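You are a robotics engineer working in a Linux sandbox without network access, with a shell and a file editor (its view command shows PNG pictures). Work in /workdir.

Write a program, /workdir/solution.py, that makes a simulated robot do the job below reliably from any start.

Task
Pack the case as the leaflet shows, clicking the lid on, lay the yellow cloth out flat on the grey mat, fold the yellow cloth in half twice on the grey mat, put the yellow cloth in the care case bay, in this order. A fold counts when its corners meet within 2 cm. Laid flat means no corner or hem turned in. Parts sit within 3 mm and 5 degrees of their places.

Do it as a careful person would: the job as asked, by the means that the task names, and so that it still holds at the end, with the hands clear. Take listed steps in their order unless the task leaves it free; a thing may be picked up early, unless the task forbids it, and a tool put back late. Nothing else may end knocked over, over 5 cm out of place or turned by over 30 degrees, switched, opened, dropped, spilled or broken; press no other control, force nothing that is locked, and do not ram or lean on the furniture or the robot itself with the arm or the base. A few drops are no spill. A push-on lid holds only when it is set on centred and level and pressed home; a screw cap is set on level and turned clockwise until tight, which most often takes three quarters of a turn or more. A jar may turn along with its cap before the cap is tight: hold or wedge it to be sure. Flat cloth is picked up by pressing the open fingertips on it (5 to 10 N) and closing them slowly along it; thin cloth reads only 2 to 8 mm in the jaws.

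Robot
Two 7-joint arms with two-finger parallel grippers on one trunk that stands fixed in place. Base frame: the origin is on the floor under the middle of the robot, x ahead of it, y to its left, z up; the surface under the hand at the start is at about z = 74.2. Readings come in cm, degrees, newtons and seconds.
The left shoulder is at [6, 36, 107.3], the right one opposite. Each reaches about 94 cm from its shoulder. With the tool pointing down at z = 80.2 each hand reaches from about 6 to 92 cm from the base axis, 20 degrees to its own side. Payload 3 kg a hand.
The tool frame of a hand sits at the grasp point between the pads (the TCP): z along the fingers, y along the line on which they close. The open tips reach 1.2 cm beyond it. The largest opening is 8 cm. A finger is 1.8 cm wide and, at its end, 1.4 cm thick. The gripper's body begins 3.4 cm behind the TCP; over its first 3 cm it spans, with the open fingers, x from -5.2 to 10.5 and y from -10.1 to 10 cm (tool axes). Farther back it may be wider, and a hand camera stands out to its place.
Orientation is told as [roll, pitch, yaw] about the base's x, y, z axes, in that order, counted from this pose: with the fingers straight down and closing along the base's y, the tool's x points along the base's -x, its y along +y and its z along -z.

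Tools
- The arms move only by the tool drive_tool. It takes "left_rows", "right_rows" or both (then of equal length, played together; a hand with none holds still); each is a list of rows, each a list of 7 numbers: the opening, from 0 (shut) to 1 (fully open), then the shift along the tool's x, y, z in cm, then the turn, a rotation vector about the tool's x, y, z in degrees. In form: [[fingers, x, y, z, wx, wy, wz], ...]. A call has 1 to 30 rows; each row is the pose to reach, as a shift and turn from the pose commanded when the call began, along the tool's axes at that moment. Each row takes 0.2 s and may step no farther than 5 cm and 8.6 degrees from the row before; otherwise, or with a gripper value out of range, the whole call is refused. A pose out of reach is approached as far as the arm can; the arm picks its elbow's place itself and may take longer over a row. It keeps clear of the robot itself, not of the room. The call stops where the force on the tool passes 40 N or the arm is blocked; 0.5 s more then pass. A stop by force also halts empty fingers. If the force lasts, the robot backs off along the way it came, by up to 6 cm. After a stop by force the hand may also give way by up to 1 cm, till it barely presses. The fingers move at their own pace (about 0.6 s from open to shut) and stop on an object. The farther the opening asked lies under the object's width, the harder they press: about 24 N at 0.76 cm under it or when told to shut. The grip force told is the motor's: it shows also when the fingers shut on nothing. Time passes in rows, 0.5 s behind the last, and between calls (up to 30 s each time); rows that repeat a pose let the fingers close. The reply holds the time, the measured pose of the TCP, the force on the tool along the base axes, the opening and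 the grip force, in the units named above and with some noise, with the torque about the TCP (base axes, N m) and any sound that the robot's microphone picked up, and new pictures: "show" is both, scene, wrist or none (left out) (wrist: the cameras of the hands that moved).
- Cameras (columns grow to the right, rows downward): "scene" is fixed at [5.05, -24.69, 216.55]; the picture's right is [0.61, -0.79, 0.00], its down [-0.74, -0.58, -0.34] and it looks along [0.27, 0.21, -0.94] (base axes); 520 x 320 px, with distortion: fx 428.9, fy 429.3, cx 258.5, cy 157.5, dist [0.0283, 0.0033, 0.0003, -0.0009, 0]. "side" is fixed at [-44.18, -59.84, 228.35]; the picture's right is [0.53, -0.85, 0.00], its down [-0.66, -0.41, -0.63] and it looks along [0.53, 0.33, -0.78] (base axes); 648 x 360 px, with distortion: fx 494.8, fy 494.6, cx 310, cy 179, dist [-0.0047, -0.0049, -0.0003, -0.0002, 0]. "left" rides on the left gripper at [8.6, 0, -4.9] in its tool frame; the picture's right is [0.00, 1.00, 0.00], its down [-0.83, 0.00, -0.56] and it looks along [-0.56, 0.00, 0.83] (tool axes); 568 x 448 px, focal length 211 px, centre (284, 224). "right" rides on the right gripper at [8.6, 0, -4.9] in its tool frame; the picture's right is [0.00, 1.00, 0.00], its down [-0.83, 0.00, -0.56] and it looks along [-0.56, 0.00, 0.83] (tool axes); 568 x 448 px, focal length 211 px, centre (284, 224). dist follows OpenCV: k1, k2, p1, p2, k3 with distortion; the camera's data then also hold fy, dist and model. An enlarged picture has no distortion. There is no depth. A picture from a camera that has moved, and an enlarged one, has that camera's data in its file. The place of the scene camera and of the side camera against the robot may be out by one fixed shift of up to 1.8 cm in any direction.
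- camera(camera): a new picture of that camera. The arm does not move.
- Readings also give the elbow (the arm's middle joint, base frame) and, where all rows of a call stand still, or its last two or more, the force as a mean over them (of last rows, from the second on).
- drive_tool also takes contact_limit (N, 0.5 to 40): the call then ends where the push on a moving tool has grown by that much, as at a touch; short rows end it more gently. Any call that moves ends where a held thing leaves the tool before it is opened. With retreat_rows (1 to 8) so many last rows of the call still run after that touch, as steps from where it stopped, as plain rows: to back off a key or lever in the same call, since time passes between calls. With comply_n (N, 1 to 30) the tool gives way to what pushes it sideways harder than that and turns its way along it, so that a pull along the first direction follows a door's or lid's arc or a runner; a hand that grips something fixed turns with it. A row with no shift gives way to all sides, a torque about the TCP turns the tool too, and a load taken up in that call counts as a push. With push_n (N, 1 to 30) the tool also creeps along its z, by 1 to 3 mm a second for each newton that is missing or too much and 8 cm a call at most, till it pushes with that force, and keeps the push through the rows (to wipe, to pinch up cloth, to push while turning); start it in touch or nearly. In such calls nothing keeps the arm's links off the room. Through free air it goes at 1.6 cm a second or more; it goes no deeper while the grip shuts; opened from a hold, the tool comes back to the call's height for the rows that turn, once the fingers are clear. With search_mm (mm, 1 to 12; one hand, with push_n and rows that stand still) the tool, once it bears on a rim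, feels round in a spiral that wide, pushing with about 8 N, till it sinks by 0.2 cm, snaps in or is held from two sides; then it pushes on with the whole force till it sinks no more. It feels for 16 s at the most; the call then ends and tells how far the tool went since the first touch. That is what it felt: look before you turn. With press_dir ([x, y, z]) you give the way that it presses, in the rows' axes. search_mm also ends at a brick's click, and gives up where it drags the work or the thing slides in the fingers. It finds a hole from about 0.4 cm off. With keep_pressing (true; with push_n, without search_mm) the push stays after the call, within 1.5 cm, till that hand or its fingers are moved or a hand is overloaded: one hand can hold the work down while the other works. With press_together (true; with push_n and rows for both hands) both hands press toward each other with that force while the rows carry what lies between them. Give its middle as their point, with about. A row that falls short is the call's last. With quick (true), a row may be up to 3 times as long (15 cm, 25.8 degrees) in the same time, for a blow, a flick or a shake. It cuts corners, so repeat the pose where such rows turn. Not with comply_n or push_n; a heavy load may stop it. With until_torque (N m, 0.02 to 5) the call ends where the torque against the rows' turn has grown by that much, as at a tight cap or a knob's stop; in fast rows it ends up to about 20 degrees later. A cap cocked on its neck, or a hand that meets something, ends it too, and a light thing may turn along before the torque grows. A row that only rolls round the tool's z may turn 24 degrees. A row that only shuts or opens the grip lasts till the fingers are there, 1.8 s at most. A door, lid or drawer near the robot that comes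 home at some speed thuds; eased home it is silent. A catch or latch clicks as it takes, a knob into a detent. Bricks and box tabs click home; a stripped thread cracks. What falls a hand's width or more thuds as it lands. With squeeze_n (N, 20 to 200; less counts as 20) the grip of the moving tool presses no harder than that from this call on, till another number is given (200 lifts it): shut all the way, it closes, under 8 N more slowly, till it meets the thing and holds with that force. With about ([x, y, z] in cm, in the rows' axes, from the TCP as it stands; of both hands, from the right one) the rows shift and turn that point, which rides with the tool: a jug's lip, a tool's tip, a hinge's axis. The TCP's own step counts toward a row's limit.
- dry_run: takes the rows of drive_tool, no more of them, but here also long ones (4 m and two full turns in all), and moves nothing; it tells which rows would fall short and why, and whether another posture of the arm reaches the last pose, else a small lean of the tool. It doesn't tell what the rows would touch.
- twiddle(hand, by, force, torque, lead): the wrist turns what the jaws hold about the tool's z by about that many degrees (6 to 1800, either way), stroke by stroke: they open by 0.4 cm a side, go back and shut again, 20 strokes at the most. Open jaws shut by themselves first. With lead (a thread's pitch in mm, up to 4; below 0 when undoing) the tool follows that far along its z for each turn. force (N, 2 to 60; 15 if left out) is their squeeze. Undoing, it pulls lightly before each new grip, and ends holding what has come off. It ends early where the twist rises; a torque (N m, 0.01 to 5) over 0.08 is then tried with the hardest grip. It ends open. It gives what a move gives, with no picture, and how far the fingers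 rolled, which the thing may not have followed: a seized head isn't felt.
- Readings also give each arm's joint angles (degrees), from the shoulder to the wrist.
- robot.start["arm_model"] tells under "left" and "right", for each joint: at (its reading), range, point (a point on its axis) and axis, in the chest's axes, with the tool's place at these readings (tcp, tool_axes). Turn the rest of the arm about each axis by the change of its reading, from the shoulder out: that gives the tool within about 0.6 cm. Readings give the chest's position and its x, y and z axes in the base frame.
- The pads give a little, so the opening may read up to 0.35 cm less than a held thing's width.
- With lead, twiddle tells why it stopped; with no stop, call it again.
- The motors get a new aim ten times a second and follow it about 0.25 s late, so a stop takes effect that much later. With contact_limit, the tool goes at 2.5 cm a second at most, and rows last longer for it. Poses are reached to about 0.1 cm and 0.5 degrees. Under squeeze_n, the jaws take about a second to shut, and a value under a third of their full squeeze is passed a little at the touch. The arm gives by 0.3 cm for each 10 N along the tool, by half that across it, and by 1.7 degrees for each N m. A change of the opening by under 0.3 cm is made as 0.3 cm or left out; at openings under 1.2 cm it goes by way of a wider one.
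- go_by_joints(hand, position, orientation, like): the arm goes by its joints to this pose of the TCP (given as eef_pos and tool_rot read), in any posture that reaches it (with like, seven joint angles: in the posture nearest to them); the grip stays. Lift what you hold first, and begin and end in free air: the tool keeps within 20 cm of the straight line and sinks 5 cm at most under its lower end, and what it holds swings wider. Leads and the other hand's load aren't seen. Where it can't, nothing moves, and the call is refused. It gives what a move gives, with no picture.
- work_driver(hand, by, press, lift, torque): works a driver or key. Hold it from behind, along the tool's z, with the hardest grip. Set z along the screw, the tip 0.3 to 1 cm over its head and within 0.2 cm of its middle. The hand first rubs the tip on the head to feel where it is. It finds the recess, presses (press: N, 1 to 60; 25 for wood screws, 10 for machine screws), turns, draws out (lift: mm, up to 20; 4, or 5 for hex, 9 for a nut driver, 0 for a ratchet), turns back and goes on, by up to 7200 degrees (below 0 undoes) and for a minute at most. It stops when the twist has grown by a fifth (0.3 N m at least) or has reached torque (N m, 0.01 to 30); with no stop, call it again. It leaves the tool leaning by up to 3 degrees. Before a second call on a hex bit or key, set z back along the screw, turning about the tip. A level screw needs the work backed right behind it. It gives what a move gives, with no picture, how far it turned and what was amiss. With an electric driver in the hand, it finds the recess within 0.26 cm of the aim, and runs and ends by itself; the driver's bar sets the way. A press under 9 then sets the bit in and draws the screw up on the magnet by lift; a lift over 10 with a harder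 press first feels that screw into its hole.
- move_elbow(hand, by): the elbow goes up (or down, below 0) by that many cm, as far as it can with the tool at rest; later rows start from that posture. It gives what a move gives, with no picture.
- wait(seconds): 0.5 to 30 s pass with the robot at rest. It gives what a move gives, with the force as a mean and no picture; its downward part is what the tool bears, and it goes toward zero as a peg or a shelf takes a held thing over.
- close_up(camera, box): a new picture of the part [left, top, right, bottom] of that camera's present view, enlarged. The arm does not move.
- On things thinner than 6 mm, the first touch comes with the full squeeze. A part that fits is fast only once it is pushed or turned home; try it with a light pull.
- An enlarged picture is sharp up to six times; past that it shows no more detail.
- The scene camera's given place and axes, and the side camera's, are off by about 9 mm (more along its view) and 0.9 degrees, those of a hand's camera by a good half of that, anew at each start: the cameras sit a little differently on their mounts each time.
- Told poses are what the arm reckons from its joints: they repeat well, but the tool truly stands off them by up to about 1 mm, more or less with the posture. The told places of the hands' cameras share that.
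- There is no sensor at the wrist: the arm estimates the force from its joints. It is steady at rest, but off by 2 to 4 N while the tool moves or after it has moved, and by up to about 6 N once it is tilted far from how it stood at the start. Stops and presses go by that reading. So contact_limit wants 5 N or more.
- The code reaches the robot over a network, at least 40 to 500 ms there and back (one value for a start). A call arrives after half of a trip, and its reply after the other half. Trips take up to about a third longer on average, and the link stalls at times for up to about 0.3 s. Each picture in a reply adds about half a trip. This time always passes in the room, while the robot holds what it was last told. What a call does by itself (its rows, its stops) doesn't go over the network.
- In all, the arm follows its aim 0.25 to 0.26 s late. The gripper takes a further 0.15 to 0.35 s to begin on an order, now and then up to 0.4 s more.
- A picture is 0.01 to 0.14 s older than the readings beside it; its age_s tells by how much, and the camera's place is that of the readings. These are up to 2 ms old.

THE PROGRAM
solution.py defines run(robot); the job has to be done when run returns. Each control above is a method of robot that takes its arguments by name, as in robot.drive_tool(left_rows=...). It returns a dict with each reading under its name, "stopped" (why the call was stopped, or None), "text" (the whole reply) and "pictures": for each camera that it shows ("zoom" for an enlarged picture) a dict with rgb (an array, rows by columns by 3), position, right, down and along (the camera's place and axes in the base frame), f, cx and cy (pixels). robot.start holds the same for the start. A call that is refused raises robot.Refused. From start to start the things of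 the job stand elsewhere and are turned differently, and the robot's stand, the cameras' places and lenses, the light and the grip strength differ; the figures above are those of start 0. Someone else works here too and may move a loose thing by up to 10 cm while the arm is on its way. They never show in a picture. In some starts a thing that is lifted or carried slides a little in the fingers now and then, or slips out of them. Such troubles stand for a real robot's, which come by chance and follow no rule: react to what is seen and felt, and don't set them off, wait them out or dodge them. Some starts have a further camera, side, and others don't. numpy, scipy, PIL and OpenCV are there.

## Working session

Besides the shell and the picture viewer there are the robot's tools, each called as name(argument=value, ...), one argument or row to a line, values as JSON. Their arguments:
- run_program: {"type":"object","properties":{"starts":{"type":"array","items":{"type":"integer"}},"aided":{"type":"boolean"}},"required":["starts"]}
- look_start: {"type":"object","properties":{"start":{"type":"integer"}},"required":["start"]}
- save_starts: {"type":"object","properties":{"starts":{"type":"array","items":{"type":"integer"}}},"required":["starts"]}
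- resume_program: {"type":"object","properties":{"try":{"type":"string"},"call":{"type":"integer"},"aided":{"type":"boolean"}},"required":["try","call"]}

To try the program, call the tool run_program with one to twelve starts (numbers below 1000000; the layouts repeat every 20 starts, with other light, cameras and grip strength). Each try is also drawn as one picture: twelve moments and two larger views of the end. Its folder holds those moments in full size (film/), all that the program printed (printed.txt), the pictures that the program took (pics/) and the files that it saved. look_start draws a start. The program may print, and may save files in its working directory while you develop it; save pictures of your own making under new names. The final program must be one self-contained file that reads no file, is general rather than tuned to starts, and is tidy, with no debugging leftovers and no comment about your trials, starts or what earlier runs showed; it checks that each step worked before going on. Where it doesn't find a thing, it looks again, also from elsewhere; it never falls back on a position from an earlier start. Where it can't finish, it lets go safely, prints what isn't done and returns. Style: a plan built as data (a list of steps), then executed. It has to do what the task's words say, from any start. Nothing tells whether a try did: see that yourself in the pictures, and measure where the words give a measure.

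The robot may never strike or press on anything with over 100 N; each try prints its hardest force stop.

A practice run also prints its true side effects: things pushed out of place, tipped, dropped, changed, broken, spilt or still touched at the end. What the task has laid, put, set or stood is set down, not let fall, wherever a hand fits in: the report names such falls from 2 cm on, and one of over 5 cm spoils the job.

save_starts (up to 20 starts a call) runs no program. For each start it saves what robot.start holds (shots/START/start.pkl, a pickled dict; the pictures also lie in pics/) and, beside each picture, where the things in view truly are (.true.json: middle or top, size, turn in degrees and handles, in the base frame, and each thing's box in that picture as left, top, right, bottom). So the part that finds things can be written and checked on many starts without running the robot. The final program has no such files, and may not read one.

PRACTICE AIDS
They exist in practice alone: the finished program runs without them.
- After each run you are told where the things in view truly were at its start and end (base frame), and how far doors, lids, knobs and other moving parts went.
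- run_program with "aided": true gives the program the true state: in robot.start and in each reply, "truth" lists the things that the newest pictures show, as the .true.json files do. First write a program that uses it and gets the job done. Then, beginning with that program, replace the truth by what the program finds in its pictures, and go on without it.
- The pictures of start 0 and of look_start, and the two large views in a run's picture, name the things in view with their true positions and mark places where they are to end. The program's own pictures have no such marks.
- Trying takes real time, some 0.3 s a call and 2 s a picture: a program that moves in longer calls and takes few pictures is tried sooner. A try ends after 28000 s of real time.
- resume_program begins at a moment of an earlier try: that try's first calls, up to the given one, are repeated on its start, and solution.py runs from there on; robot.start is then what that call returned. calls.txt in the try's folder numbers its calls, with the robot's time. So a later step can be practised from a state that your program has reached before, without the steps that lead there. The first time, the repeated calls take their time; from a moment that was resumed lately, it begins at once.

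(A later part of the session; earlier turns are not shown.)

```bash
cd /workdir; cat src/s70_spread.py
```

```text
# ---------------------------------------------------------------- the job: laying the cloth out flat

INSET = 2.4  # how far from its tip a corner is pinched
# Ways to pinch a corner: (inset, opening, turn of the jaws from closing along the diagonal).
PINCHES = ((INSET, GATHER, 0.0), (3.0, 4.4, -45.0), (3.0, 4.6, 0.0), (3.4, 4.6, -90.0))
ROOM_FOR_TWO = -21.0  # right of this y, the left hand does not fit in before the right one


@dataclass
class Hem:
    """A side of the cloth's outline: its end for each hand, the way along x that it faces when held, and its flaw."""
    ends: dict
    way: int
    flaw: float

    @property
    def askew(self):
        return wrap(bearing(self.ends["left"].xy - self.ends["right"].xy) - 90)

    def outward(self, hand):
        """The bearing in which this hand's corner points."""
        return self.askew + bearing([self.way, SIDE[hand]])


class Spreader:
    """Opens the cloth up and lays it out on the mat.

    Cloth that is drawn over the table trails its farthest corner, flat and alone. That gives one corner;
    held there and near the opposite one, it trails a neighbouring one. Held by two neighbours, it is laid out and smoothed.
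    """

    def __init__(self, draper):
        self.draper, self.bench, self.rig = draper, draper.bench, draper.rig
        self.chance = np.random.default_rng(0)
        self.setbacks = 0
        self.twist = {"left": -90.0, "right": 90.0}  # each hand's yaw less the bearing in which the held corner points

    @property
    def middle(self):
        """Where the middle of the flat cloth belongs: on the mat, a little away from the case."""
        return self.bench.mat.world(0.0, 1.2)

    @property
    def open_ground(self):
        """A place beside the case and before the leaflet that both hands reach well."""
        x, y = self.bench.mat.origin
        return np.array([np.clip(50, x - 10, x + 4), np.clip(-2, y + 10, y + 20)])

    # judging

    def lies_flat(self, outline):
        """Whether the outline is a square on the mat, with whole corners and straight hems."""
        corners = outline.corners()
        pairs = list(zip(corners, corners[1:] + corners[:1]))
        sides = [np.linalg.norm(a.xy - b.xy) for a, b in pairs]
        bends = [outline.bend(a, b) for a, b in pairs]
        out = np.abs(self.bench.mat.local([corner.xy for corner in corners])).max()
        note("flat?", outline.area, np.array(sides), np.array([c.flaw for c in corners]), np.array(bends), out)
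        return (outline.whole and outline.area > 0.98 * CLOTH_SIDE ** 2 and min(sides) > CLOTH_SIDE - 1.5
                and max(corner.flaw for corner in corners) < 2 and max(bends) < 1 and out < MAT_SIDE / 2 - 0.1)

    @staticmethod
    def hems(outline):
        """The right, far, left and near side. One that is straight and of full length, with a clean corner, has little flaw."""
        corners, hems = outline.corners(), []
        for first, second in zip(corners, corners[1:] + corners[:1]):
            way = 1 if (second.xy - first.xy) @ heading(135) > 0 else -1
            right, left = (first, second)[::way]
            flaw = (min(first.flaw, second.flaw) + max(first.flaw, second.flaw) / 5 + outline.bend(first, second) / 3
                    + abs(np.linalg.norm(first.xy - second.xy) - CLOTH_SIDE + 1) / 6)
            hems.append(Hem({"left": left, "right": right}, way, flaw))
        return hems

    def can_take(self, hem):
        left, right = (hem.ends[hand].xy[1] for hand in HANDS)
        return ((left > right + 15 or left > max(right - 7, ROOM_FOR_TWO))
                and all(self.pinches(hand, hem.ends[hand].xy, hem.outward(hand)) for hand in HANDS))

    def ears(self, outline):
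        """The corners that are turned in, or that stand up and seem so from outside: (hand, place, shortfall)."""
        box, z, found = outline.box(), self.bench.mat_top + 0.15, []
        for signs in np.array([(-1, -1), (1, -1), (1, 1), (-1, 1)]):
            hand = "left" if signs[1] > 0 else "right"
            guess = box.world(*signs * (outline.size() / 2 - 0.4))
            picture = self.bench.view(hand, at(guess, z), 24, -90 * SIDE[hand], 0, 10)
            apex, short = Outline(picture, guess, z, 11).apex(Frame(guess, box.yaw), signs)
            if short > 0.9: show_top(picture, apex, 'ear %.1f' % short, 8, marks=[apex])
            note("curl", apex, short, true_corner(apex))
            if short > 1.2:
                found.append((hand, apex, short))
        return found

    # steps

    def pinches(self, hand, tip, outward, later=None):
        """The ways in which the hand can pinch a tip that points along the bearing `outward`: (pose, opening).

        The jaws stand so that the wrist is at ease when the tip points along the bearing `later`.
        """
        later = 70 * SIDE[hand] if later is None else later
        at_ease = self.rig.easy_yaw(hand, self.middle + [0, 12 * SIDE[hand]])
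        ways = []
        for inset, opening, swing in PINCHES:
            xy = tip - inset * heading(outward)
            twists = sorted((SIDE[hand] * swing + side for side in (-90, 90)), key=lambda twist: abs(wrap(later + twist - at_ease)))
            yaws = self.rig.wrist_yaw(hand, xy, outward + np.array(twists))
            ways += [(self.draper.touching(hand, xy, yaw), opening) for yaw in yaws if self.draper.can_touch(hand, xy, yaw)][:1]
        return ways

    def take(self, hand, tip, outward, later=None, skip=0, on_outline=True):
        """Pinches the cloth by a tip. Flat cloth may slide under a finger, so it tries one way after the other."""
        for attempt in range(skip, len(PINCHES) + skip):
            ways = self.pinches(hand, tip, outward, later)
            if not ways:
                break
            touch, opening = ways[attempt % len(ways)]
            self.twist[hand] = touch[3] - outward
            note("   take", hand, wrap(self.twist[hand]), true_corner(tip))
            if self.draper.pinch({hand: touch}, opening):
                return True
            self.draper.release([hand], 2.0)
            if on_outline:
                tip = self.find_again(hand, tip, outward)
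        return False

    def find_again(self, hand, tip, outward):
        """Where a tip lies after a pinch has shifted it, as the hand above it sees it."""
        z = self.bench.floor_at(tip) + 0.3
        try:
            points = Outline(self.rig.look(hand, at(tip, z), 9), tip, z, 10).points
        except Trouble:
            return tip
        near = points[np.linalg.norm(points - tip, axis=1) < 4.0]
        return near[np.argmax(near @ heading(outward))] if len(near) else tip

    def take_likeliest_corner(self, outline):
        """Pinches the tip of the heap that looks most like a corner, with the left hand if that reaches it."""
        tips = [(min(tip.flaw, 3.0), tip.xy, bearing(-tip.inward)) for tip in outline.tips()] + [(4.0, outline.centre, 0.0)]
        choices = [(flaw + self.chance.uniform(0, self.setbacks) + 10 * (hand == "right"), hand, xy, outward)
                   for flaw, xy, outward in tips for hand in HANDS if self.pinches(hand, xy, outward)]
        if not choices:
            raise Trouble("the cloth lies out of reach")
        return self.take(*min(choices, key=lambda choice: choice[0])[1:], skip=1)

    def yaw_for(self, hand, xy, outward):
        """The yaw at which the held corner points along the bearing `outward`, or else against it."""
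        yaw = self.rig.wrist_yaw(hand, xy, outward + self.twist[hand])
        return yaw if abs(yaw - self.rig.easy_yaw(hand, xy)) < 130 else self.rig.wrist_yaw(hand, xy, yaw, 180)

    def trail_out(self, hand):
        """Hangs the cloth from one hand and lays it along the open ground, toward the left."""
        draper = self.draper
        end = self.open_ground + [0, 24 if hand == "left" else 20]
        yaw = self.yaw_for(hand, end, 90.0) if hand == "left" else 60.0
        self.bench.give_room(hand, end - [0, 45 * (hand == "left")])
        start = self.rig.pose(hand)
        draper.last_seen = start[:2]
        if not draper.carry({hand: draper.aloft(hand, start[:2], max(start[2] - self.bench.mat_top, 30), start[3])}):
            return False
        draper.last_seen = self.open_ground + [0, 10]
        return (draper.drape(lambda short, height: {hand: draper.aloft(hand, end - [0, short], height, yaw)}, 40, 5, 4.0)
                and draper.carry({hand: draper.aloft(hand, end - [0, 2.5], 3.5, yaw, 20.0 * (hand == "left"))}))

    @staticmethod
    def trailing_corner(outline, way):
        """The point that reaches farthest along the bearing `way`, and the bearing in which it points."""
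        tip = outline.tip(int(np.argmax(outline.points @ heading(way))))
        note("trailing", tip.xy, tip.angle, tip.crooked, true_corner(tip.xy))
        return tip.xy, way + np.clip(wrap(bearing(-tip.inward) - way), -50, 50)

    def look_behind(self, expected, yaw):
        """The outline of the trailing end, as the free right hand sees it; None if there is no cloth."""
        try:
            return self.draper.outline_from("right", expected, 27, 17, yaw)
        except Trouble:
            return None

    def take_across(self):
        """With the cloth in one hand: gets a corner into the left hand, and a hem near the opposite corner into the right."""
        draper, rig = self.draper, self.rig
        for _ in range(4):
            hand, = self.bench.holding
            if not self.trail_out(hand):
                return False
            outline = self.look_behind(self.open_ground - [0, 11], 30) if hand == "left" else None
            if outline:
                corner, outward = self.trailing_corner(outline, -90)
                note("   length", np.linalg.norm(corner - rig.pose("left")[:2]))
                if 28.7 < np.linalg.norm(corner - rig.pose("left")[:2]) < 37:
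                    hems = [outline.edge(outline.stretch(outline.nearest(corner), way, way)[0], 2.5) for way in (-6.5, 6.5)]
                    hem, inward = max(hems, key=lambda side: side[1][1])
                    outward += wrap(bearing(-inward) - outward) / 2
                    return self.take("right", hem + 1.6 * inward + INSET * heading(outward), outward, on_outline=False)
            draper.release()
            if not self.take("left", *self.trailing_corner(draper.survey(), -90)):
                return False
        return False

    def take_neighbour(self):
        """Lays the cloth down toward the robot, and moves the right hand's hold to the corner that then trails."""
        draper, rig = self.draper, self.rig
        span = np.linalg.norm((rig.pose("left") - rig.pose("right"))[:2]) + 0.5
        end = np.array([max(self.bench.mat.origin[0] - 16, 33), self.open_ground[1]])
        if not self.lay(end, -1, span, 25.0, 3.0, 0.0):
            return False
        draper.release(["right"])
        if not draper.carry({"left": draper.aloft("left", rig.pose("left")[:2] + [1.0, -1.0], 3.0, rig.pose("left")[3], 12.0)}):
            return False
        outline = self.look_behind(end + [19, -3], 45)
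        if not outline:
            return False
        corner, outward = self.trailing_corner(outline, 0)
        note("   apart", np.linalg.norm(corner - rig.pose("left")[:2]))
        return 19 < np.linalg.norm(corner - rig.pose("left")[:2]) < 30 and self.take("right", corner, outward, skip=1)

    def lay(self, end, way, span, length, drag, toe):
        """Hangs the cloth between both hands, turns it to face along x and lays it down, the hands ending beside `end`.

        `toe` is how far the held corners point ahead rather than sideways.
        """
        draper, splay = self.draper, 7.0
        now = {hand: self.rig.pose(hand) for hand in HANDS}
        ends = {hand: end + [0, SIDE[hand] * span / 2] for hand in HANDS}
        yaws = {hand: self.yaw_for(hand, ends[hand], SIDE[hand] * (90 - toe * way)) for hand in HANDS}
        middle, askew = (now["left"] + now["right"])[:2] / 2, wrap(bearing(now["left"] - now["right"]) - 90)

        def turned(part):
            centre = middle + part * (end - [way * (length + drag - 2.2), 0] - middle)
            return {hand: draper.aloft(hand, centre + SIDE[hand] * span / 2 * heading(90 + (1 - part) * askew),
                                       18 + np.sqrt(part) * (length - 14.5), now[hand][3] + part * (yaws[hand] - now[hand][3]), splay)
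                    for hand in HANDS}

        def station(short, height):
            return {hand: draper.aloft(hand, ends[hand] - [way * short, 0], height, yaws[hand], splay * (height > 4)) for hand in HANDS}

        draper.last_seen = end - [way * length / 2, 0]
        parts = np.linspace(0, 1, 1 + int(abs(askew) / 30), endpoint=False)
        return draper.carry(*map(turned, parts)) and draper.drape(station, length, drag)

    def lay_out(self, middle, way, span):
        """Lays the cloth, held by two neighbouring corners, out around this place."""
        return self.lay(middle + [13.0 if way > 0 else -13.5, 0], way, span, CLOTH_SIDE - 2.0, 4.5, 45.0)

    def open_up(self, outline):
        """From any heap to the cloth lying roughly open, where both hands get at all its hems. False if a step fails."""
        return (self.take_likeliest_corner(outline) and self.take_across() and self.take_neighbour()
                and self.lay_out(np.maximum(self.middle, [0, ROOM_FOR_TWO + 13.5]), 1, 22.7))

    def lay_again(self, hem, way):
        """Takes the cloth by the corners of one hem and lays it out on the mat; against the hem's own way, it turns over."""
        if not all(self.take(hand, hem.ends[hand].xy, hem.outward(hand), bearing([way, SIDE[hand]])) for hand in HANDS):
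            return False
        return self.lay_out(self.middle, way, max(np.linalg.norm((self.rig.pose("left") - self.rig.pose("right"))[:2]) - 0.5, 22.0))

    def smooth(self, hem, beyond):
        """Draws the corners of one hem apart, and to `beyond` past their places. The opposite hem unrolls behind."""
        inset, way = 1.9, hem.way
        ends = {hand: self.middle + (CLOTH_SIDE / 2 - inset) * np.array([way, SIDE[hand]]) + [way * beyond, 0.3 * SIDE[hand]]
                for hand in HANDS}
        starts = {hand: tip.xy - inset * np.array([way, SIDE[hand]]) for hand, tip in hem.ends.items()}
        for hand in HANDS:
            ends[hand][0] = way * max(way * ends[hand][0], way * starts[hand][0] + 1.0)
        pitch = {hand: max((self.rig.lean(hand, xy[hand], 0.0) for xy in (starts, ends)), key=abs) for hand in HANDS}
        self.draper.slide({hand: self.draper.touching(hand, starts[hand], 0.0, pitch[hand]) for hand in HANDS}, ends)
        self.draper.last_seen = self.middle

    def uncurl(self, hand, apex, short, outward):
        """Sweeps a corner that stands up or lies turned in outward, and bends it back."""
        draper, rig = self.draper, self.rig
        yaws = rig.wrist_yaw(hand, apex, bearing(outward) + np.array([-90, 90]))
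        yaws = [yaw for yaw in yaws if draper.can_touch(hand, apex - 2.3 * outward, yaw)]
        if not yaws or short > 3.5:
            return
        yaw = min(yaws, key=lambda yaw: abs(yaw - rig.easy_yaw(hand, apex)))
        pitch = rig.lean(hand, apex - 2.3 * outward, yaw)
        start, end = (draper.touching(hand, apex - inset * outward, yaw, pitch) + pose((0, 0), 0.4)
                      for inset in (3.6 + 2 * max(short, 1.7), 2.3))
        rig.opening[hand] = 3.4
        self.bench.give_room(hand, start)
        if self.bench.fly(hand, raised(start, self.bench.table + 5)):
            rig.go(hand, start, end, step=0.8, rest=1)
            rig.play({hand: [rig.pose(hand)] * 5}, push_n=4)
            rig.close_along([hand], [*np.linspace(3.4, 1.3, 5), 0.7, 0.7, 0.7], push_n=7)
            rig.close_along([hand], [*np.linspace(1.3, 3.6, 5), 3.6, 3.6], push_n=7)
            draper.rise([hand], 6.0, step=2.5)
        cloth_note("   uncurled")

    def put_down(self):
        """After a step that failed: lays down what is still held, and lets go."""
        if len(self.bench.holding) == 1 and self.rig.pose(*self.bench.holding)[2] > self.bench.table + 6:
            self.trail_out(*self.bench.holding)
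        self.draper.release()

    def finish(self):
        """Smooths cloth that lies roughly open on the mat. True once it lies flat."""
        draper = self.draper
        way, smoothed, uncurled = 0, 0, 0
        while True:
            outline = draper.survey()
            share = outline.area / CLOTH_SIDE ** 2
            _, far, _, near = hems = self.hems(outline)
            cloth_note("spread"); note("   hem", np.array([h.flaw for h in hems]), share, smoothed, uncurled)
            if (share < min(0.82 + 0.03 * smoothed, 0.93) or abs(outline.box().yaw) > 20
                    or (np.abs(outline.centre - self.middle) > [8, 4]).any()):
                return False
            nearly_flat = smoothed > 1 and share > 0.97
            ears = self.ears(outline) if nearly_flat else []
            if nearly_flat and not ears and self.lies_flat(outline):
                return True
            if ears and uncurled < 2:
                for hand, apex, short in ears:
                    self.uncurl(hand, apex, short, unit(apex - outline.centre))
                uncurled += 1
            elif smoothed < 5:
                way = -way or min(far, near, key=lambda hem: hem.flaw).way
                self.smooth(far if way > 0 else near, 3.0 if not smoothed or ears or share < 0.955 else 0.0)
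                smoothed, uncurled = smoothed + 1, min(uncurled, 1)
            else:
                return False

    def spread(self):
        """Lays the cloth out flat on the mat."""
        laid_again = 0
        for _ in range(7):
            self.put_down()
            if self.finish():
                return
            outline = self.draper.outline
            share = outline.area / CLOTH_SIDE ** 2
            hems = [hem for hem in self.hems(outline) if hem.flaw < 2.4 and self.can_take(hem)]
            if hems and share > 0.42 and laid_again < 3:
                hem = min(hems, key=lambda hem: hem.flaw + abs(hem.askew) / 200)
                tucked_under = share > 0.96 and np.linalg.norm(outline.centre - self.middle) < 4
                note("lay again", hem.askew, hem.way, hem.flaw, tucked_under)
                laid_again, done = laid_again + 1, self.lay_again(hem, -hem.way if tucked_under else hem.way)
            else:
                note("open up")
                laid_again, done = 0, self.open_up(outline)
            if not done: note("step failed")
            self.setbacks += not done
        raise Trouble("the cloth could not be laid out flat")
```

```bash
cd /workdir; cat src/s40_rig.py src/s30_cloth.py; cat dev/e1.py dev/e2.py
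```

```text
# ---------------------------------------------------------------- the arms

TIP = 1.2                                       # the fingertips reach this far beyond the TCP
CAMERA_PLACE = np.array([8.6, 0.0, -4.9])       # in tool axes
CAMERA_AXES = np.array([[0.0, -0.83, -0.56], [1.0, 0.0, 0.0], [0.0, -0.56, 0.83]])
PICTURE_SIZE = np.array([568, 448])
FOCAL_LENGTH = 211.0
NEAREST, REACH = 31.5, 76.0                     # from the shoulder, on the level, with the fingers down
WRIST = 20.7                                    # from the TCP back to the wrist
SIDE = {"left": 1, "right": -1}
OTHER = {"left": "right", "right": "left"}


def pose(xy, z, yaw=0.0, pitch=0.0, roll=0.0):
    return np.array([xy[0], xy[1], z, yaw, pitch, roll], float)


def raised(place, z):
    return np.r_[place[:2], z, place[3:]]


class Rig:
    """Both arms and their cameras. A pose is [x, y, z, yaw, pitch, roll] of the TCP."""

    def __init__(self, robot):
        self.robot = robot
        self.state = robot.start
        chest = np.array(self.state["chest position"])
        self.shoulder = {h: (chest + self.state["arm_model"][h]["point"][1])[:2] for h in HANDS}
        self.shoulder_height = chest[2]
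        self.opening = {h: 8.0 for h in HANDS}
        self.mount = {h: np.zeros(6) for h in HANDS}
        self.grey = {h: np.full(3, 120.0) for h in HANDS}
        self.heard = []

    # readings

    def pose(self, hand):
        roll, pitch, yaw = self.state[hand + "_tool_rot"]
        position = self.state[hand + "_eef_pos"]
        return pose(position, position[2], self.wrist_yaw(hand, position, yaw), pitch, roll)

    def width(self, hand):
        return self.state[hand + "_width"]

    def force(self, hand):
        return np.array(self.state[hand + "_contact_force"])

    def stretch(self, hand, xy):
        return np.linalg.norm(np.asarray(xy)[..., :2] - self.shoulder[hand], axis=-1)

    def easy_yaw(self, hand, xy):
        """The yaw in the middle of the wrist's range."""
        return bearing(np.asarray(xy[:2]) - self.shoulder[hand]) - 45 * SIDE[hand]

    def wrist_yaw(self, hand, xy, yaw, period=360.0):
        """Of the yaws that equal this one up to `period`, the one nearest the middle of the wrist's range."""
        middle = self.easy_yaw(hand, xy)
        return middle + wrap(yaw - middle, period)

    def lean(self, hand, xy, yaw):
        """The least pitch at which the hand reaches this place with this yaw; 90 if none does."""
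        distance = self.stretch(hand, xy)
        shift = np.clip(distance, NEAREST, REACH) - distance
        outward = heading(yaw) @ unit(np.asarray(xy[:2]) - self.shoulder[hand])
        return float(np.degrees(np.arcsin(shift / WRIST / outward))) if abs(shift) < WRIST * abs(outward) else 90.0 * bool(shift)

    # moves

    def play(self, tracks, **options):
        """Drives the hands through these poses, one per row. Returns why it stopped early, or None."""
        base = {hand: self.pose(hand) for hand in tracks}
        done, total, crowded = 0, len(next(iter(tracks.values()))), 0
        while done < total:
            count = min(30, total - done)
            for hand, track in tracks.items():
                turned = np.linalg.norm(np.array(track[done:done + count])[:, 3:] - base[hand][3:], axis=1)
                count = min(count, max(1, int(np.argmax(np.r_[turned, np.inf] > 120))))
            rows = {}
            for hand, track in tracks.items():
                axes = attitude(*base[hand][3:])
                rows[hand + "_rows"] = [
                    [self.opening[hand] / 8, *((p[:3] - base[hand][:3]) @ axes).tolist(),
                     *Rotation.from_matrix(axes.T @ attitude(*p[3:])).as_rotvec(degrees=True).tolist()]
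                    for p in track[done:done + count]]
                base[hand] = track[done + count - 1]
            self.state = self.robot.drive_tool(**rows, **options)
            if self.state.get("heard"):
                self.heard.append(str(self.state["heard"]))
            stopped = self.state["stopped"] or next((text for key, text in self.state.items() if "out of reach" in key), None)
            if not stopped:
                done += count
                continue
            if "other arm" not in stopped or crowded == 5:
                return stopped
            note("   crowded", stopped[:90], [self.state[h + "_elbow"] for h in HANDS])
            crowded += 1
            self.part_elbows()
            note("   elbows", [self.state[h + "_elbow"] for h in HANDS])
            base = {hand: self.pose(hand) for hand in tracks}
            gaps = np.max([np.linalg.norm((np.array(track[done:done + count]) - base[hand]) / [5, 5, 5, 8.6, 8.6, 8.6], axis=1)
                           for hand, track in tracks.items()], 0)
            if gaps.min() > 0.95:
                return stopped
            done += int(np.argmin(gaps))
        return None

    def part_elbows(self):
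        """Swings an elbow that points toward the other arm up, and one that points away farther out."""
        for hand in HANDS:
            place = self.pose(hand)
            wrist = (place[:3] - WRIST * attitude(*place[3:])[:, 2])[:2]
            aside = (self.state[hand + "_elbow"][:2] - self.shoulder[hand]) @ left_of(unit(wrist - self.shoulder[hand]))
            if self.state[hand + "_elbow"][2] > self.shoulder_height or aside * SIDE[hand] < 0:
                self.state = self.robot.move_elbow(hand=hand, by=25 if aside * SIDE[hand] < -2 else -4)

    def move(self, paths, step=4.0, rest=0, smooth=False, **options):
        """Moves the hands together through their waypoints, by at most `step` cm a row, and rests for some rows."""
        paths = {hand: np.vstack([self.pose(hand), path]) for hand, path in paths.items()}
        legs = np.max([np.maximum(np.linalg.norm(np.diff(path[:, :3], axis=0), axis=1) / step,
                                  np.linalg.norm(np.diff(path[:, 3:], axis=0), axis=1) / 7.0)
                       for path in paths.values()], 0)
        if smooth:
            marks = np.r_[0, np.cumsum(legs + 1e-6)]
            ramp = np.arange(1, np.ceil(marks[-1]) + 4)
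            pace = np.minimum(1, np.minimum(ramp, ramp[::-1]) / 4)
            times = np.cumsum(pace) / pace.sum() * marks[-1]
        else:
            marks = np.r_[0, np.cumsum(np.maximum(1, np.ceil(legs - 0.02)))]
            times = np.arange(1, marks[-1] + 1)
        times = np.r_[times, [marks[-1]] * rest]
        return self.play({hand: np.stack([np.interp(times, marks, column) for column in path.T], 1)
                          for hand, path in paths.items()}, **options)

    def go(self, hand, *path, **options):
        return self.move({hand: path}, **options)

    def unwind(self, hand, target):
        """Goes by the joints to a pose in free air, into the posture with the elbow up."""
        azimuth = bearing(target[:2] - self.shoulder[hand])
        like = [-SIDE[hand] * azimuth, 0, 0, 125, 0, 55, SIDE[hand] * (target[3] - azimuth)]
        try:
            self.state = self.robot.go_by_joints(hand=hand, position=target[:3].tolist(),
                                                 orientation=target[:2:-1].tolist(), like=like)
        except self.robot.Refused:
            pass

    def twisted(self, hand):
        return abs(self.state[hand + "_joint angles"][4]) > 60

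    def settle(self, hand, target, tolerance=0.035):
        """Takes out what is left of the way to `target`."""
        for _ in range(3):
            gap = target - self.pose(hand)
            if np.linalg.norm(gap[:2]) < tolerance and abs(gap[2]) < 0.1 and np.abs(gap[4:]).max() < 0.35:
                break
            self.go(hand, target, rest=1)

    def set_opening(self, hands, opening, **options):
        for hand in hands:
            self.opening[hand] = float(np.clip(opening, 0, 8))
        return self.play({hand: [self.pose(hand)] * 2 for hand in hands}, **options)

    def close_along(self, hands, openings, anchor=(0.0, 0.0), **options):
        """Takes the fingers through these openings, one per row. The finger toward `anchor` keeps its place."""
        for _ in range(3):
            rows = {}
            for hand in hands:
                self.opening[hand] = float(openings[-1])
                drift = at(anchor, 0.0) @ attitude(*self.pose(hand)[3:]) / 2
                rows[hand + "_rows"] = [[float(opening) / 8, *((openings[0] - opening) * drift).tolist(), 0.0, 0.0, 0.0]
                                        for opening in openings]
            self.state = self.robot.drive_tool(**rows, **options)
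            width = max(self.width(hand) for hand in hands)
            if not self.state["stopped"] or width < openings[-1] + 0.7:
                break
            note("    close again", self.state["stopped"][:80], width)
            openings = [width] * 3 + [opening for opening in openings if opening < width]

    def lower(self, hand, z, step=0.25, limit=5.0):
        """Goes straight down to z, and tells whether something stopped it first."""
        return self.go(hand, raised(self.pose(hand), z), step=step, contact_limit=limit) is not None

    # cameras

    @staticmethod
    def viewpoint(target, distance, yaw, pitch, straight_down=False):
        """The pose that has the camera this far from `target`: facing it, or right above it."""
        tool = attitude(yaw, pitch)
        position = np.asarray(target) - tool @ CAMERA_PLACE + distance * (UP if straight_down else -tool @ CAMERA_AXES[:, 2])
        return pose(position, position[2], yaw, pitch)

    def look(self, hand, target=None, radius=None):
        """A picture, enlarged around `target` if one is given, with the hand itself blanked."""
        place = self.pose(hand)
        tool = attitude(*place[3:])
        if target is None:
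            data = self.robot.camera(camera=hand)["pictures"][hand]
        else:
            offset = ((np.asarray(target) - place[:3]) @ tool - CAMERA_PLACE) @ CAMERA_AXES
            depth = max(offset[2], 1.0)
            half = PICTURE_SIZE / PICTURE_SIZE[1] * np.clip(radius * FOCAL_LENGTH / depth, 38, PICTURE_SIZE[1] / 2)
            middle = np.clip(PICTURE_SIZE / 2 + FOCAL_LENGTH * offset[:2] / depth, half, PICTURE_SIZE - half)
            box = np.clip(np.r_[middle - half, middle + half].round(), 0, np.tile(PICTURE_SIZE, 2))
            data = self.robot.close_up(camera=hand, box=box.astype(int).tolist())["pictures"]["zoom"]
        picture = Picture(data, self.mount[hand], self.grey[hand])
        gap = self.width(hand) / 2
        margin = 0.8 if self.mount[hand].any() else 5.0
        for side in (1, -1):
            finger = np.r_[box_corners((-0.95, 0.95), (side * gap, side * (gap + 1.45)), (TIP, -1.0)),
                           box_corners((-1.1, 1.1), (side * (gap + 0.3), side * (gap + 2.8)), (-3.2, -4.4))]
            picture.hide(finger @ tool.T + place[:3], margin)
        picture.hide(box_corners((-3.2, 3.2), (-10.1, 10.1), (-3.4, -5.0)) @ tool.T + place[:3], margin)
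        return picture


# ---------------------------------------------------------------- the cloth as pictures show it

def yellowness(tones):
    """From 0 to 1: how far a colour lies from the table's, the mat's and the case's toward the cloth's."""
    return np.clip((-tones[..., 2] - 0.30) / 0.3, 0, 1) * (tones[..., 1] > 0.05) * (tones[..., 1] < 0.36)


def cloth_places(pictures, centre, z):
    """Places at height z, half a cm apart, of the largest patch that is yellow in all these pictures."""
    grid = Grid(centre, 50, 2)
    votes = np.array([grid.view(p, z, yellowness(p.tones()).astype(np.float32)) for p in pictures])
    yellow = (np.nan_to_num(votes, nan=1).min(0) > 0.5) & np.isfinite(votes).any(0)
    labels, count = ndimage.label(ndimage.binary_opening(yellow))
    if not count:
        return np.zeros((0, 2))
    return grid.places()[labels == 1 + np.argmax(np.bincount(labels.ravel())[1:])]


@dataclass
class Tip:
    """A point of the cloth's outline: the way into the cloth, the angle there, and how crooked its two sides are."""
    xy: np.ndarray
    inward: np.ndarray
    angle: float
    crooked: float

    @property
    def flaw(self):
        """Under 1 for what looks like a corner of the cloth lying open."""
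        return max(abs(self.angle - 89) / 13, self.crooked / 0.3)


class Outline:
    """The cloth's outline at height z, as places 0.2 cm apart, counterclockwise."""
    STEP = 0.2

    def __init__(self, picture, centre, z, half=30.0):
        self.grid = Grid(centre, half, 10)
        yellow = self.grid.view(picture, z, yellowness(picture.tones()).astype(np.float32))
        labels, count = ndimage.label(ndimage.binary_opening(np.nan_to_num(yellow) > 0.5, iterations=2))
        if (labels > 0).sum() < 30 * self.grid.density ** 2:
            raise Trouble("the cloth is not in the picture")
        self.mask = ndimage.binary_fill_holes(labels == 1 + np.argmax(np.bincount(labels.ravel())[1:]))
        self.area = self.mask.sum() / self.grid.density ** 2
        self.centre = self.grid.places(ndimage.center_of_mass(self.mask))
        unseen = np.isnan(yellow)
        unseen[[0, -1]] = unseen[:, [0, -1]] = True
        self.whole = not (ndimage.binary_dilation(self.mask, iterations=4) & unseen).any()
        contour = max(cv2.findContours(self.mask.astype(np.uint8), cv2.RETR_EXTERNAL, cv2.CHAIN_APPROX_NONE)[0], key=len)
        points = ndimage.gaussian_filter1d(self.grid.places(contour[:, 0, ::-1]), 1.5, axis=0, mode="wrap")
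        if np.sum(points[:, 0] * np.roll(points[:, 1], -1) - points[:, 1] * np.roll(points[:, 0], -1)) < 0:
            points = points[::-1]
        run = np.r_[0, np.cumsum(np.linalg.norm(points - np.roll(points, -1, 0), axis=1))]
        marks = np.arange(0, run[-1], self.STEP)
        self.points = np.stack([np.interp(marks, run[:-1], column, period=run[-1]) for column in points.T], 1)

    def stretch(self, index, start, end):
        """The outline from `start` to `end` cm beyond this point."""
        return self.points[(index + np.arange(round(start / self.STEP), round(end / self.STEP) + 1)) % len(self.points)]

    def nearest(self, xy):
        return int(np.argmin(np.linalg.norm(self.points - xy, axis=1)))

    def tip(self, index, side=4.0):
        sides = [self.stretch(index, -side, -0.8)[::-1], self.stretch(index, 0.8, side)]
        ways = [unit(np.polyfit(np.arange(len(points)), points, 1)[0]) for points in sides]
        crooked = max(np.ptp(points @ left_of(way)) for points, way in zip(sides, ways))
        angle = (bearing(ways[0]) - bearing(ways[1])) % 360
        return Tip(self.points[index], heading(bearing(ways[1]) + angle / 2), angle, crooked)

    def edge(self, xy, half=3.5):
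        """The point of the outline's straightened course next to xy, and the way into the cloth there."""
        points = self.stretch(self.nearest(xy), -half, half)
        way, middle = unit(np.polyfit(np.arange(len(points)), points, 1)[0]), points.mean(0)
        return middle + way * ((xy - middle) @ way), left_of(way)

    def box(self):
        """The middle and the direction of the smallest rectangle around the outline."""
        middle, _, yaw = cv2.minAreaRect(self.points.astype(np.float32))
        return Frame(np.array(middle), wrap(yaw, 90.0))

    def size(self):
        """The sides of that rectangle, along x and along y."""
        return np.ptp(self.box().local(self.points), axis=0)

    def apex(self, guess, signs):
        """Where two hems would meet, and by how much the outline falls short of that.

        They run along the axes of the frame `guess` and end near its origin; `signs` gives the quadrant in which they point.
        """
        local = guess.local(self.points) * signs
        hems = [local[(np.abs(local[:, 1 - axis] + 6) < 2.5) & (local[:, axis] > -3.5), axis] for axis in (0, 1)]
        offsets = np.array([np.median(hem) if len(hem) else 3.0 for hem in hems])
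        return guess.world(*offsets * signs), (offsets.sum() - local.sum(1).max()) / np.sqrt(2)

    def corners(self):
        """The outermost points toward near right, far right, far left and near left, taking the outline as a box."""
        yaw = self.box().yaw
        return [self.tip(int(np.argmax(self.points @ heading(yaw + slant)))) for slant in (-135, -45, 45, 135)]

    def bend(self, first, second):
        """How far the outline strays from the straight line on its way from one tip to the next."""
        start = self.nearest(first.xy)
        points = self.stretch(start, 0, (self.nearest(second.xy) - start) % len(self.points) * self.STEP)
        return float(np.abs((points - first.xy) @ left_of(unit(second.xy - first.xy))).max())

    def tips(self):
        """The points where the outline turns sharply."""
        reach = round(2.0 / self.STEP)
        before, after = self.points - np.roll(self.points, reach, 0), np.roll(self.points, -reach, 0) - self.points
        turning = np.degrees(np.arctan2(before[:, 0] * after[:, 1] - before[:, 1] * after[:, 0], (before * after).sum(1)))
        sharp = (turning > 35) & (turning == ndimage.maximum_filter1d(turning, 2 * reach + 1, mode="wrap"))
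        return [self.tip(index) for index in np.flatnonzero(sharp)]


def bared_width(picture, hem, inward, z):
    """How much of the lower layer shows beside the upper one's hem, a faint line; None if there is no such line."""
    step = 0.025
    along, into = np.arange(-4.0, 4.0, step), np.arange(-0.6, 2.6, step)
    points = at(hem + along[:, None, None] * left_of(inward) + into[:, None] * inward, z)
    yellow = np.nan_to_num(picture.colours(points, yellowness(picture.tones()).astype(np.float32)))
    depth = into - into[0] - ndimage.gaussian_filter1d((1 - yellow).sum(1) * step, 4)[:, None]
    bright = np.log(np.nan_to_num(picture.colours(points)[..., :2].sum(-1), nan=200) + 1)
    sharp, soft = (ndimage.gaussian_filter(bright, (5, width), order=(0, 1)) for width in (0.9, 2.5))
    line = np.clip((sharp - soft) / (np.median(np.abs(sharp - soft)) + 1e-6), -3, 8) * (depth > 0.2)
    score, total = np.zeros(len(into)), np.zeros(len(into))
    for row, depths in zip(line[::8], depth[::8]):
        options = np.stack([np.roll(score, shift) - abs(shift) for shift in (-1, 0, 1)])
        score, total = options.max(0) + row, total[(np.arange(len(into)) + 1 - options.argmax(0)) % len(into)] + depths
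    rows = len(line[::8])
    note("      line", score.max() / rows, total[np.argmax(score)] / rows)
    return total[np.argmax(score)] / rows if score.max() > 2.8 * rows else None

TRY='083_start22'
COVER['right']=0.1
def run(robot):
    bench=restore(robot); dr=Draper(bench); f=Folder(dr); rig=bench.rig; dr.last_seen=bench.mat.origin+[0,3]
    dr.step_aside(['right']); dr.survey(21)
    ca=rig.close_along
    def spy(hands,o,*a,**k):
        if o[0]>3:
            for h in hands: hand_snap(h,h+' before',rig.pose(h)[:3]-[0,0,1],5)
        ca(hands,o,*a,**k)
        if o[0]>3:
            for h in hands: hand_snap(h,h+' after',rig.pose(h)[:3]-[0,0,1],5)
    rig.close_along=spy
    f.fold_again(); note('PACKET')
    f.pinch_spine(dr.outline); hand_snap('right','held',rig.pose('right')[:3]-[0,0,1],5)
TRY='083_start22'
def run(robot):
    bench=restore(robot); dr=Draper(bench); f=Folder(dr); rig=bench.rig
    snap('held',r=14)
    f.tow(rig.pose('right')[3]-90)
    o=dr.survey(14); dims(o,'END')
```

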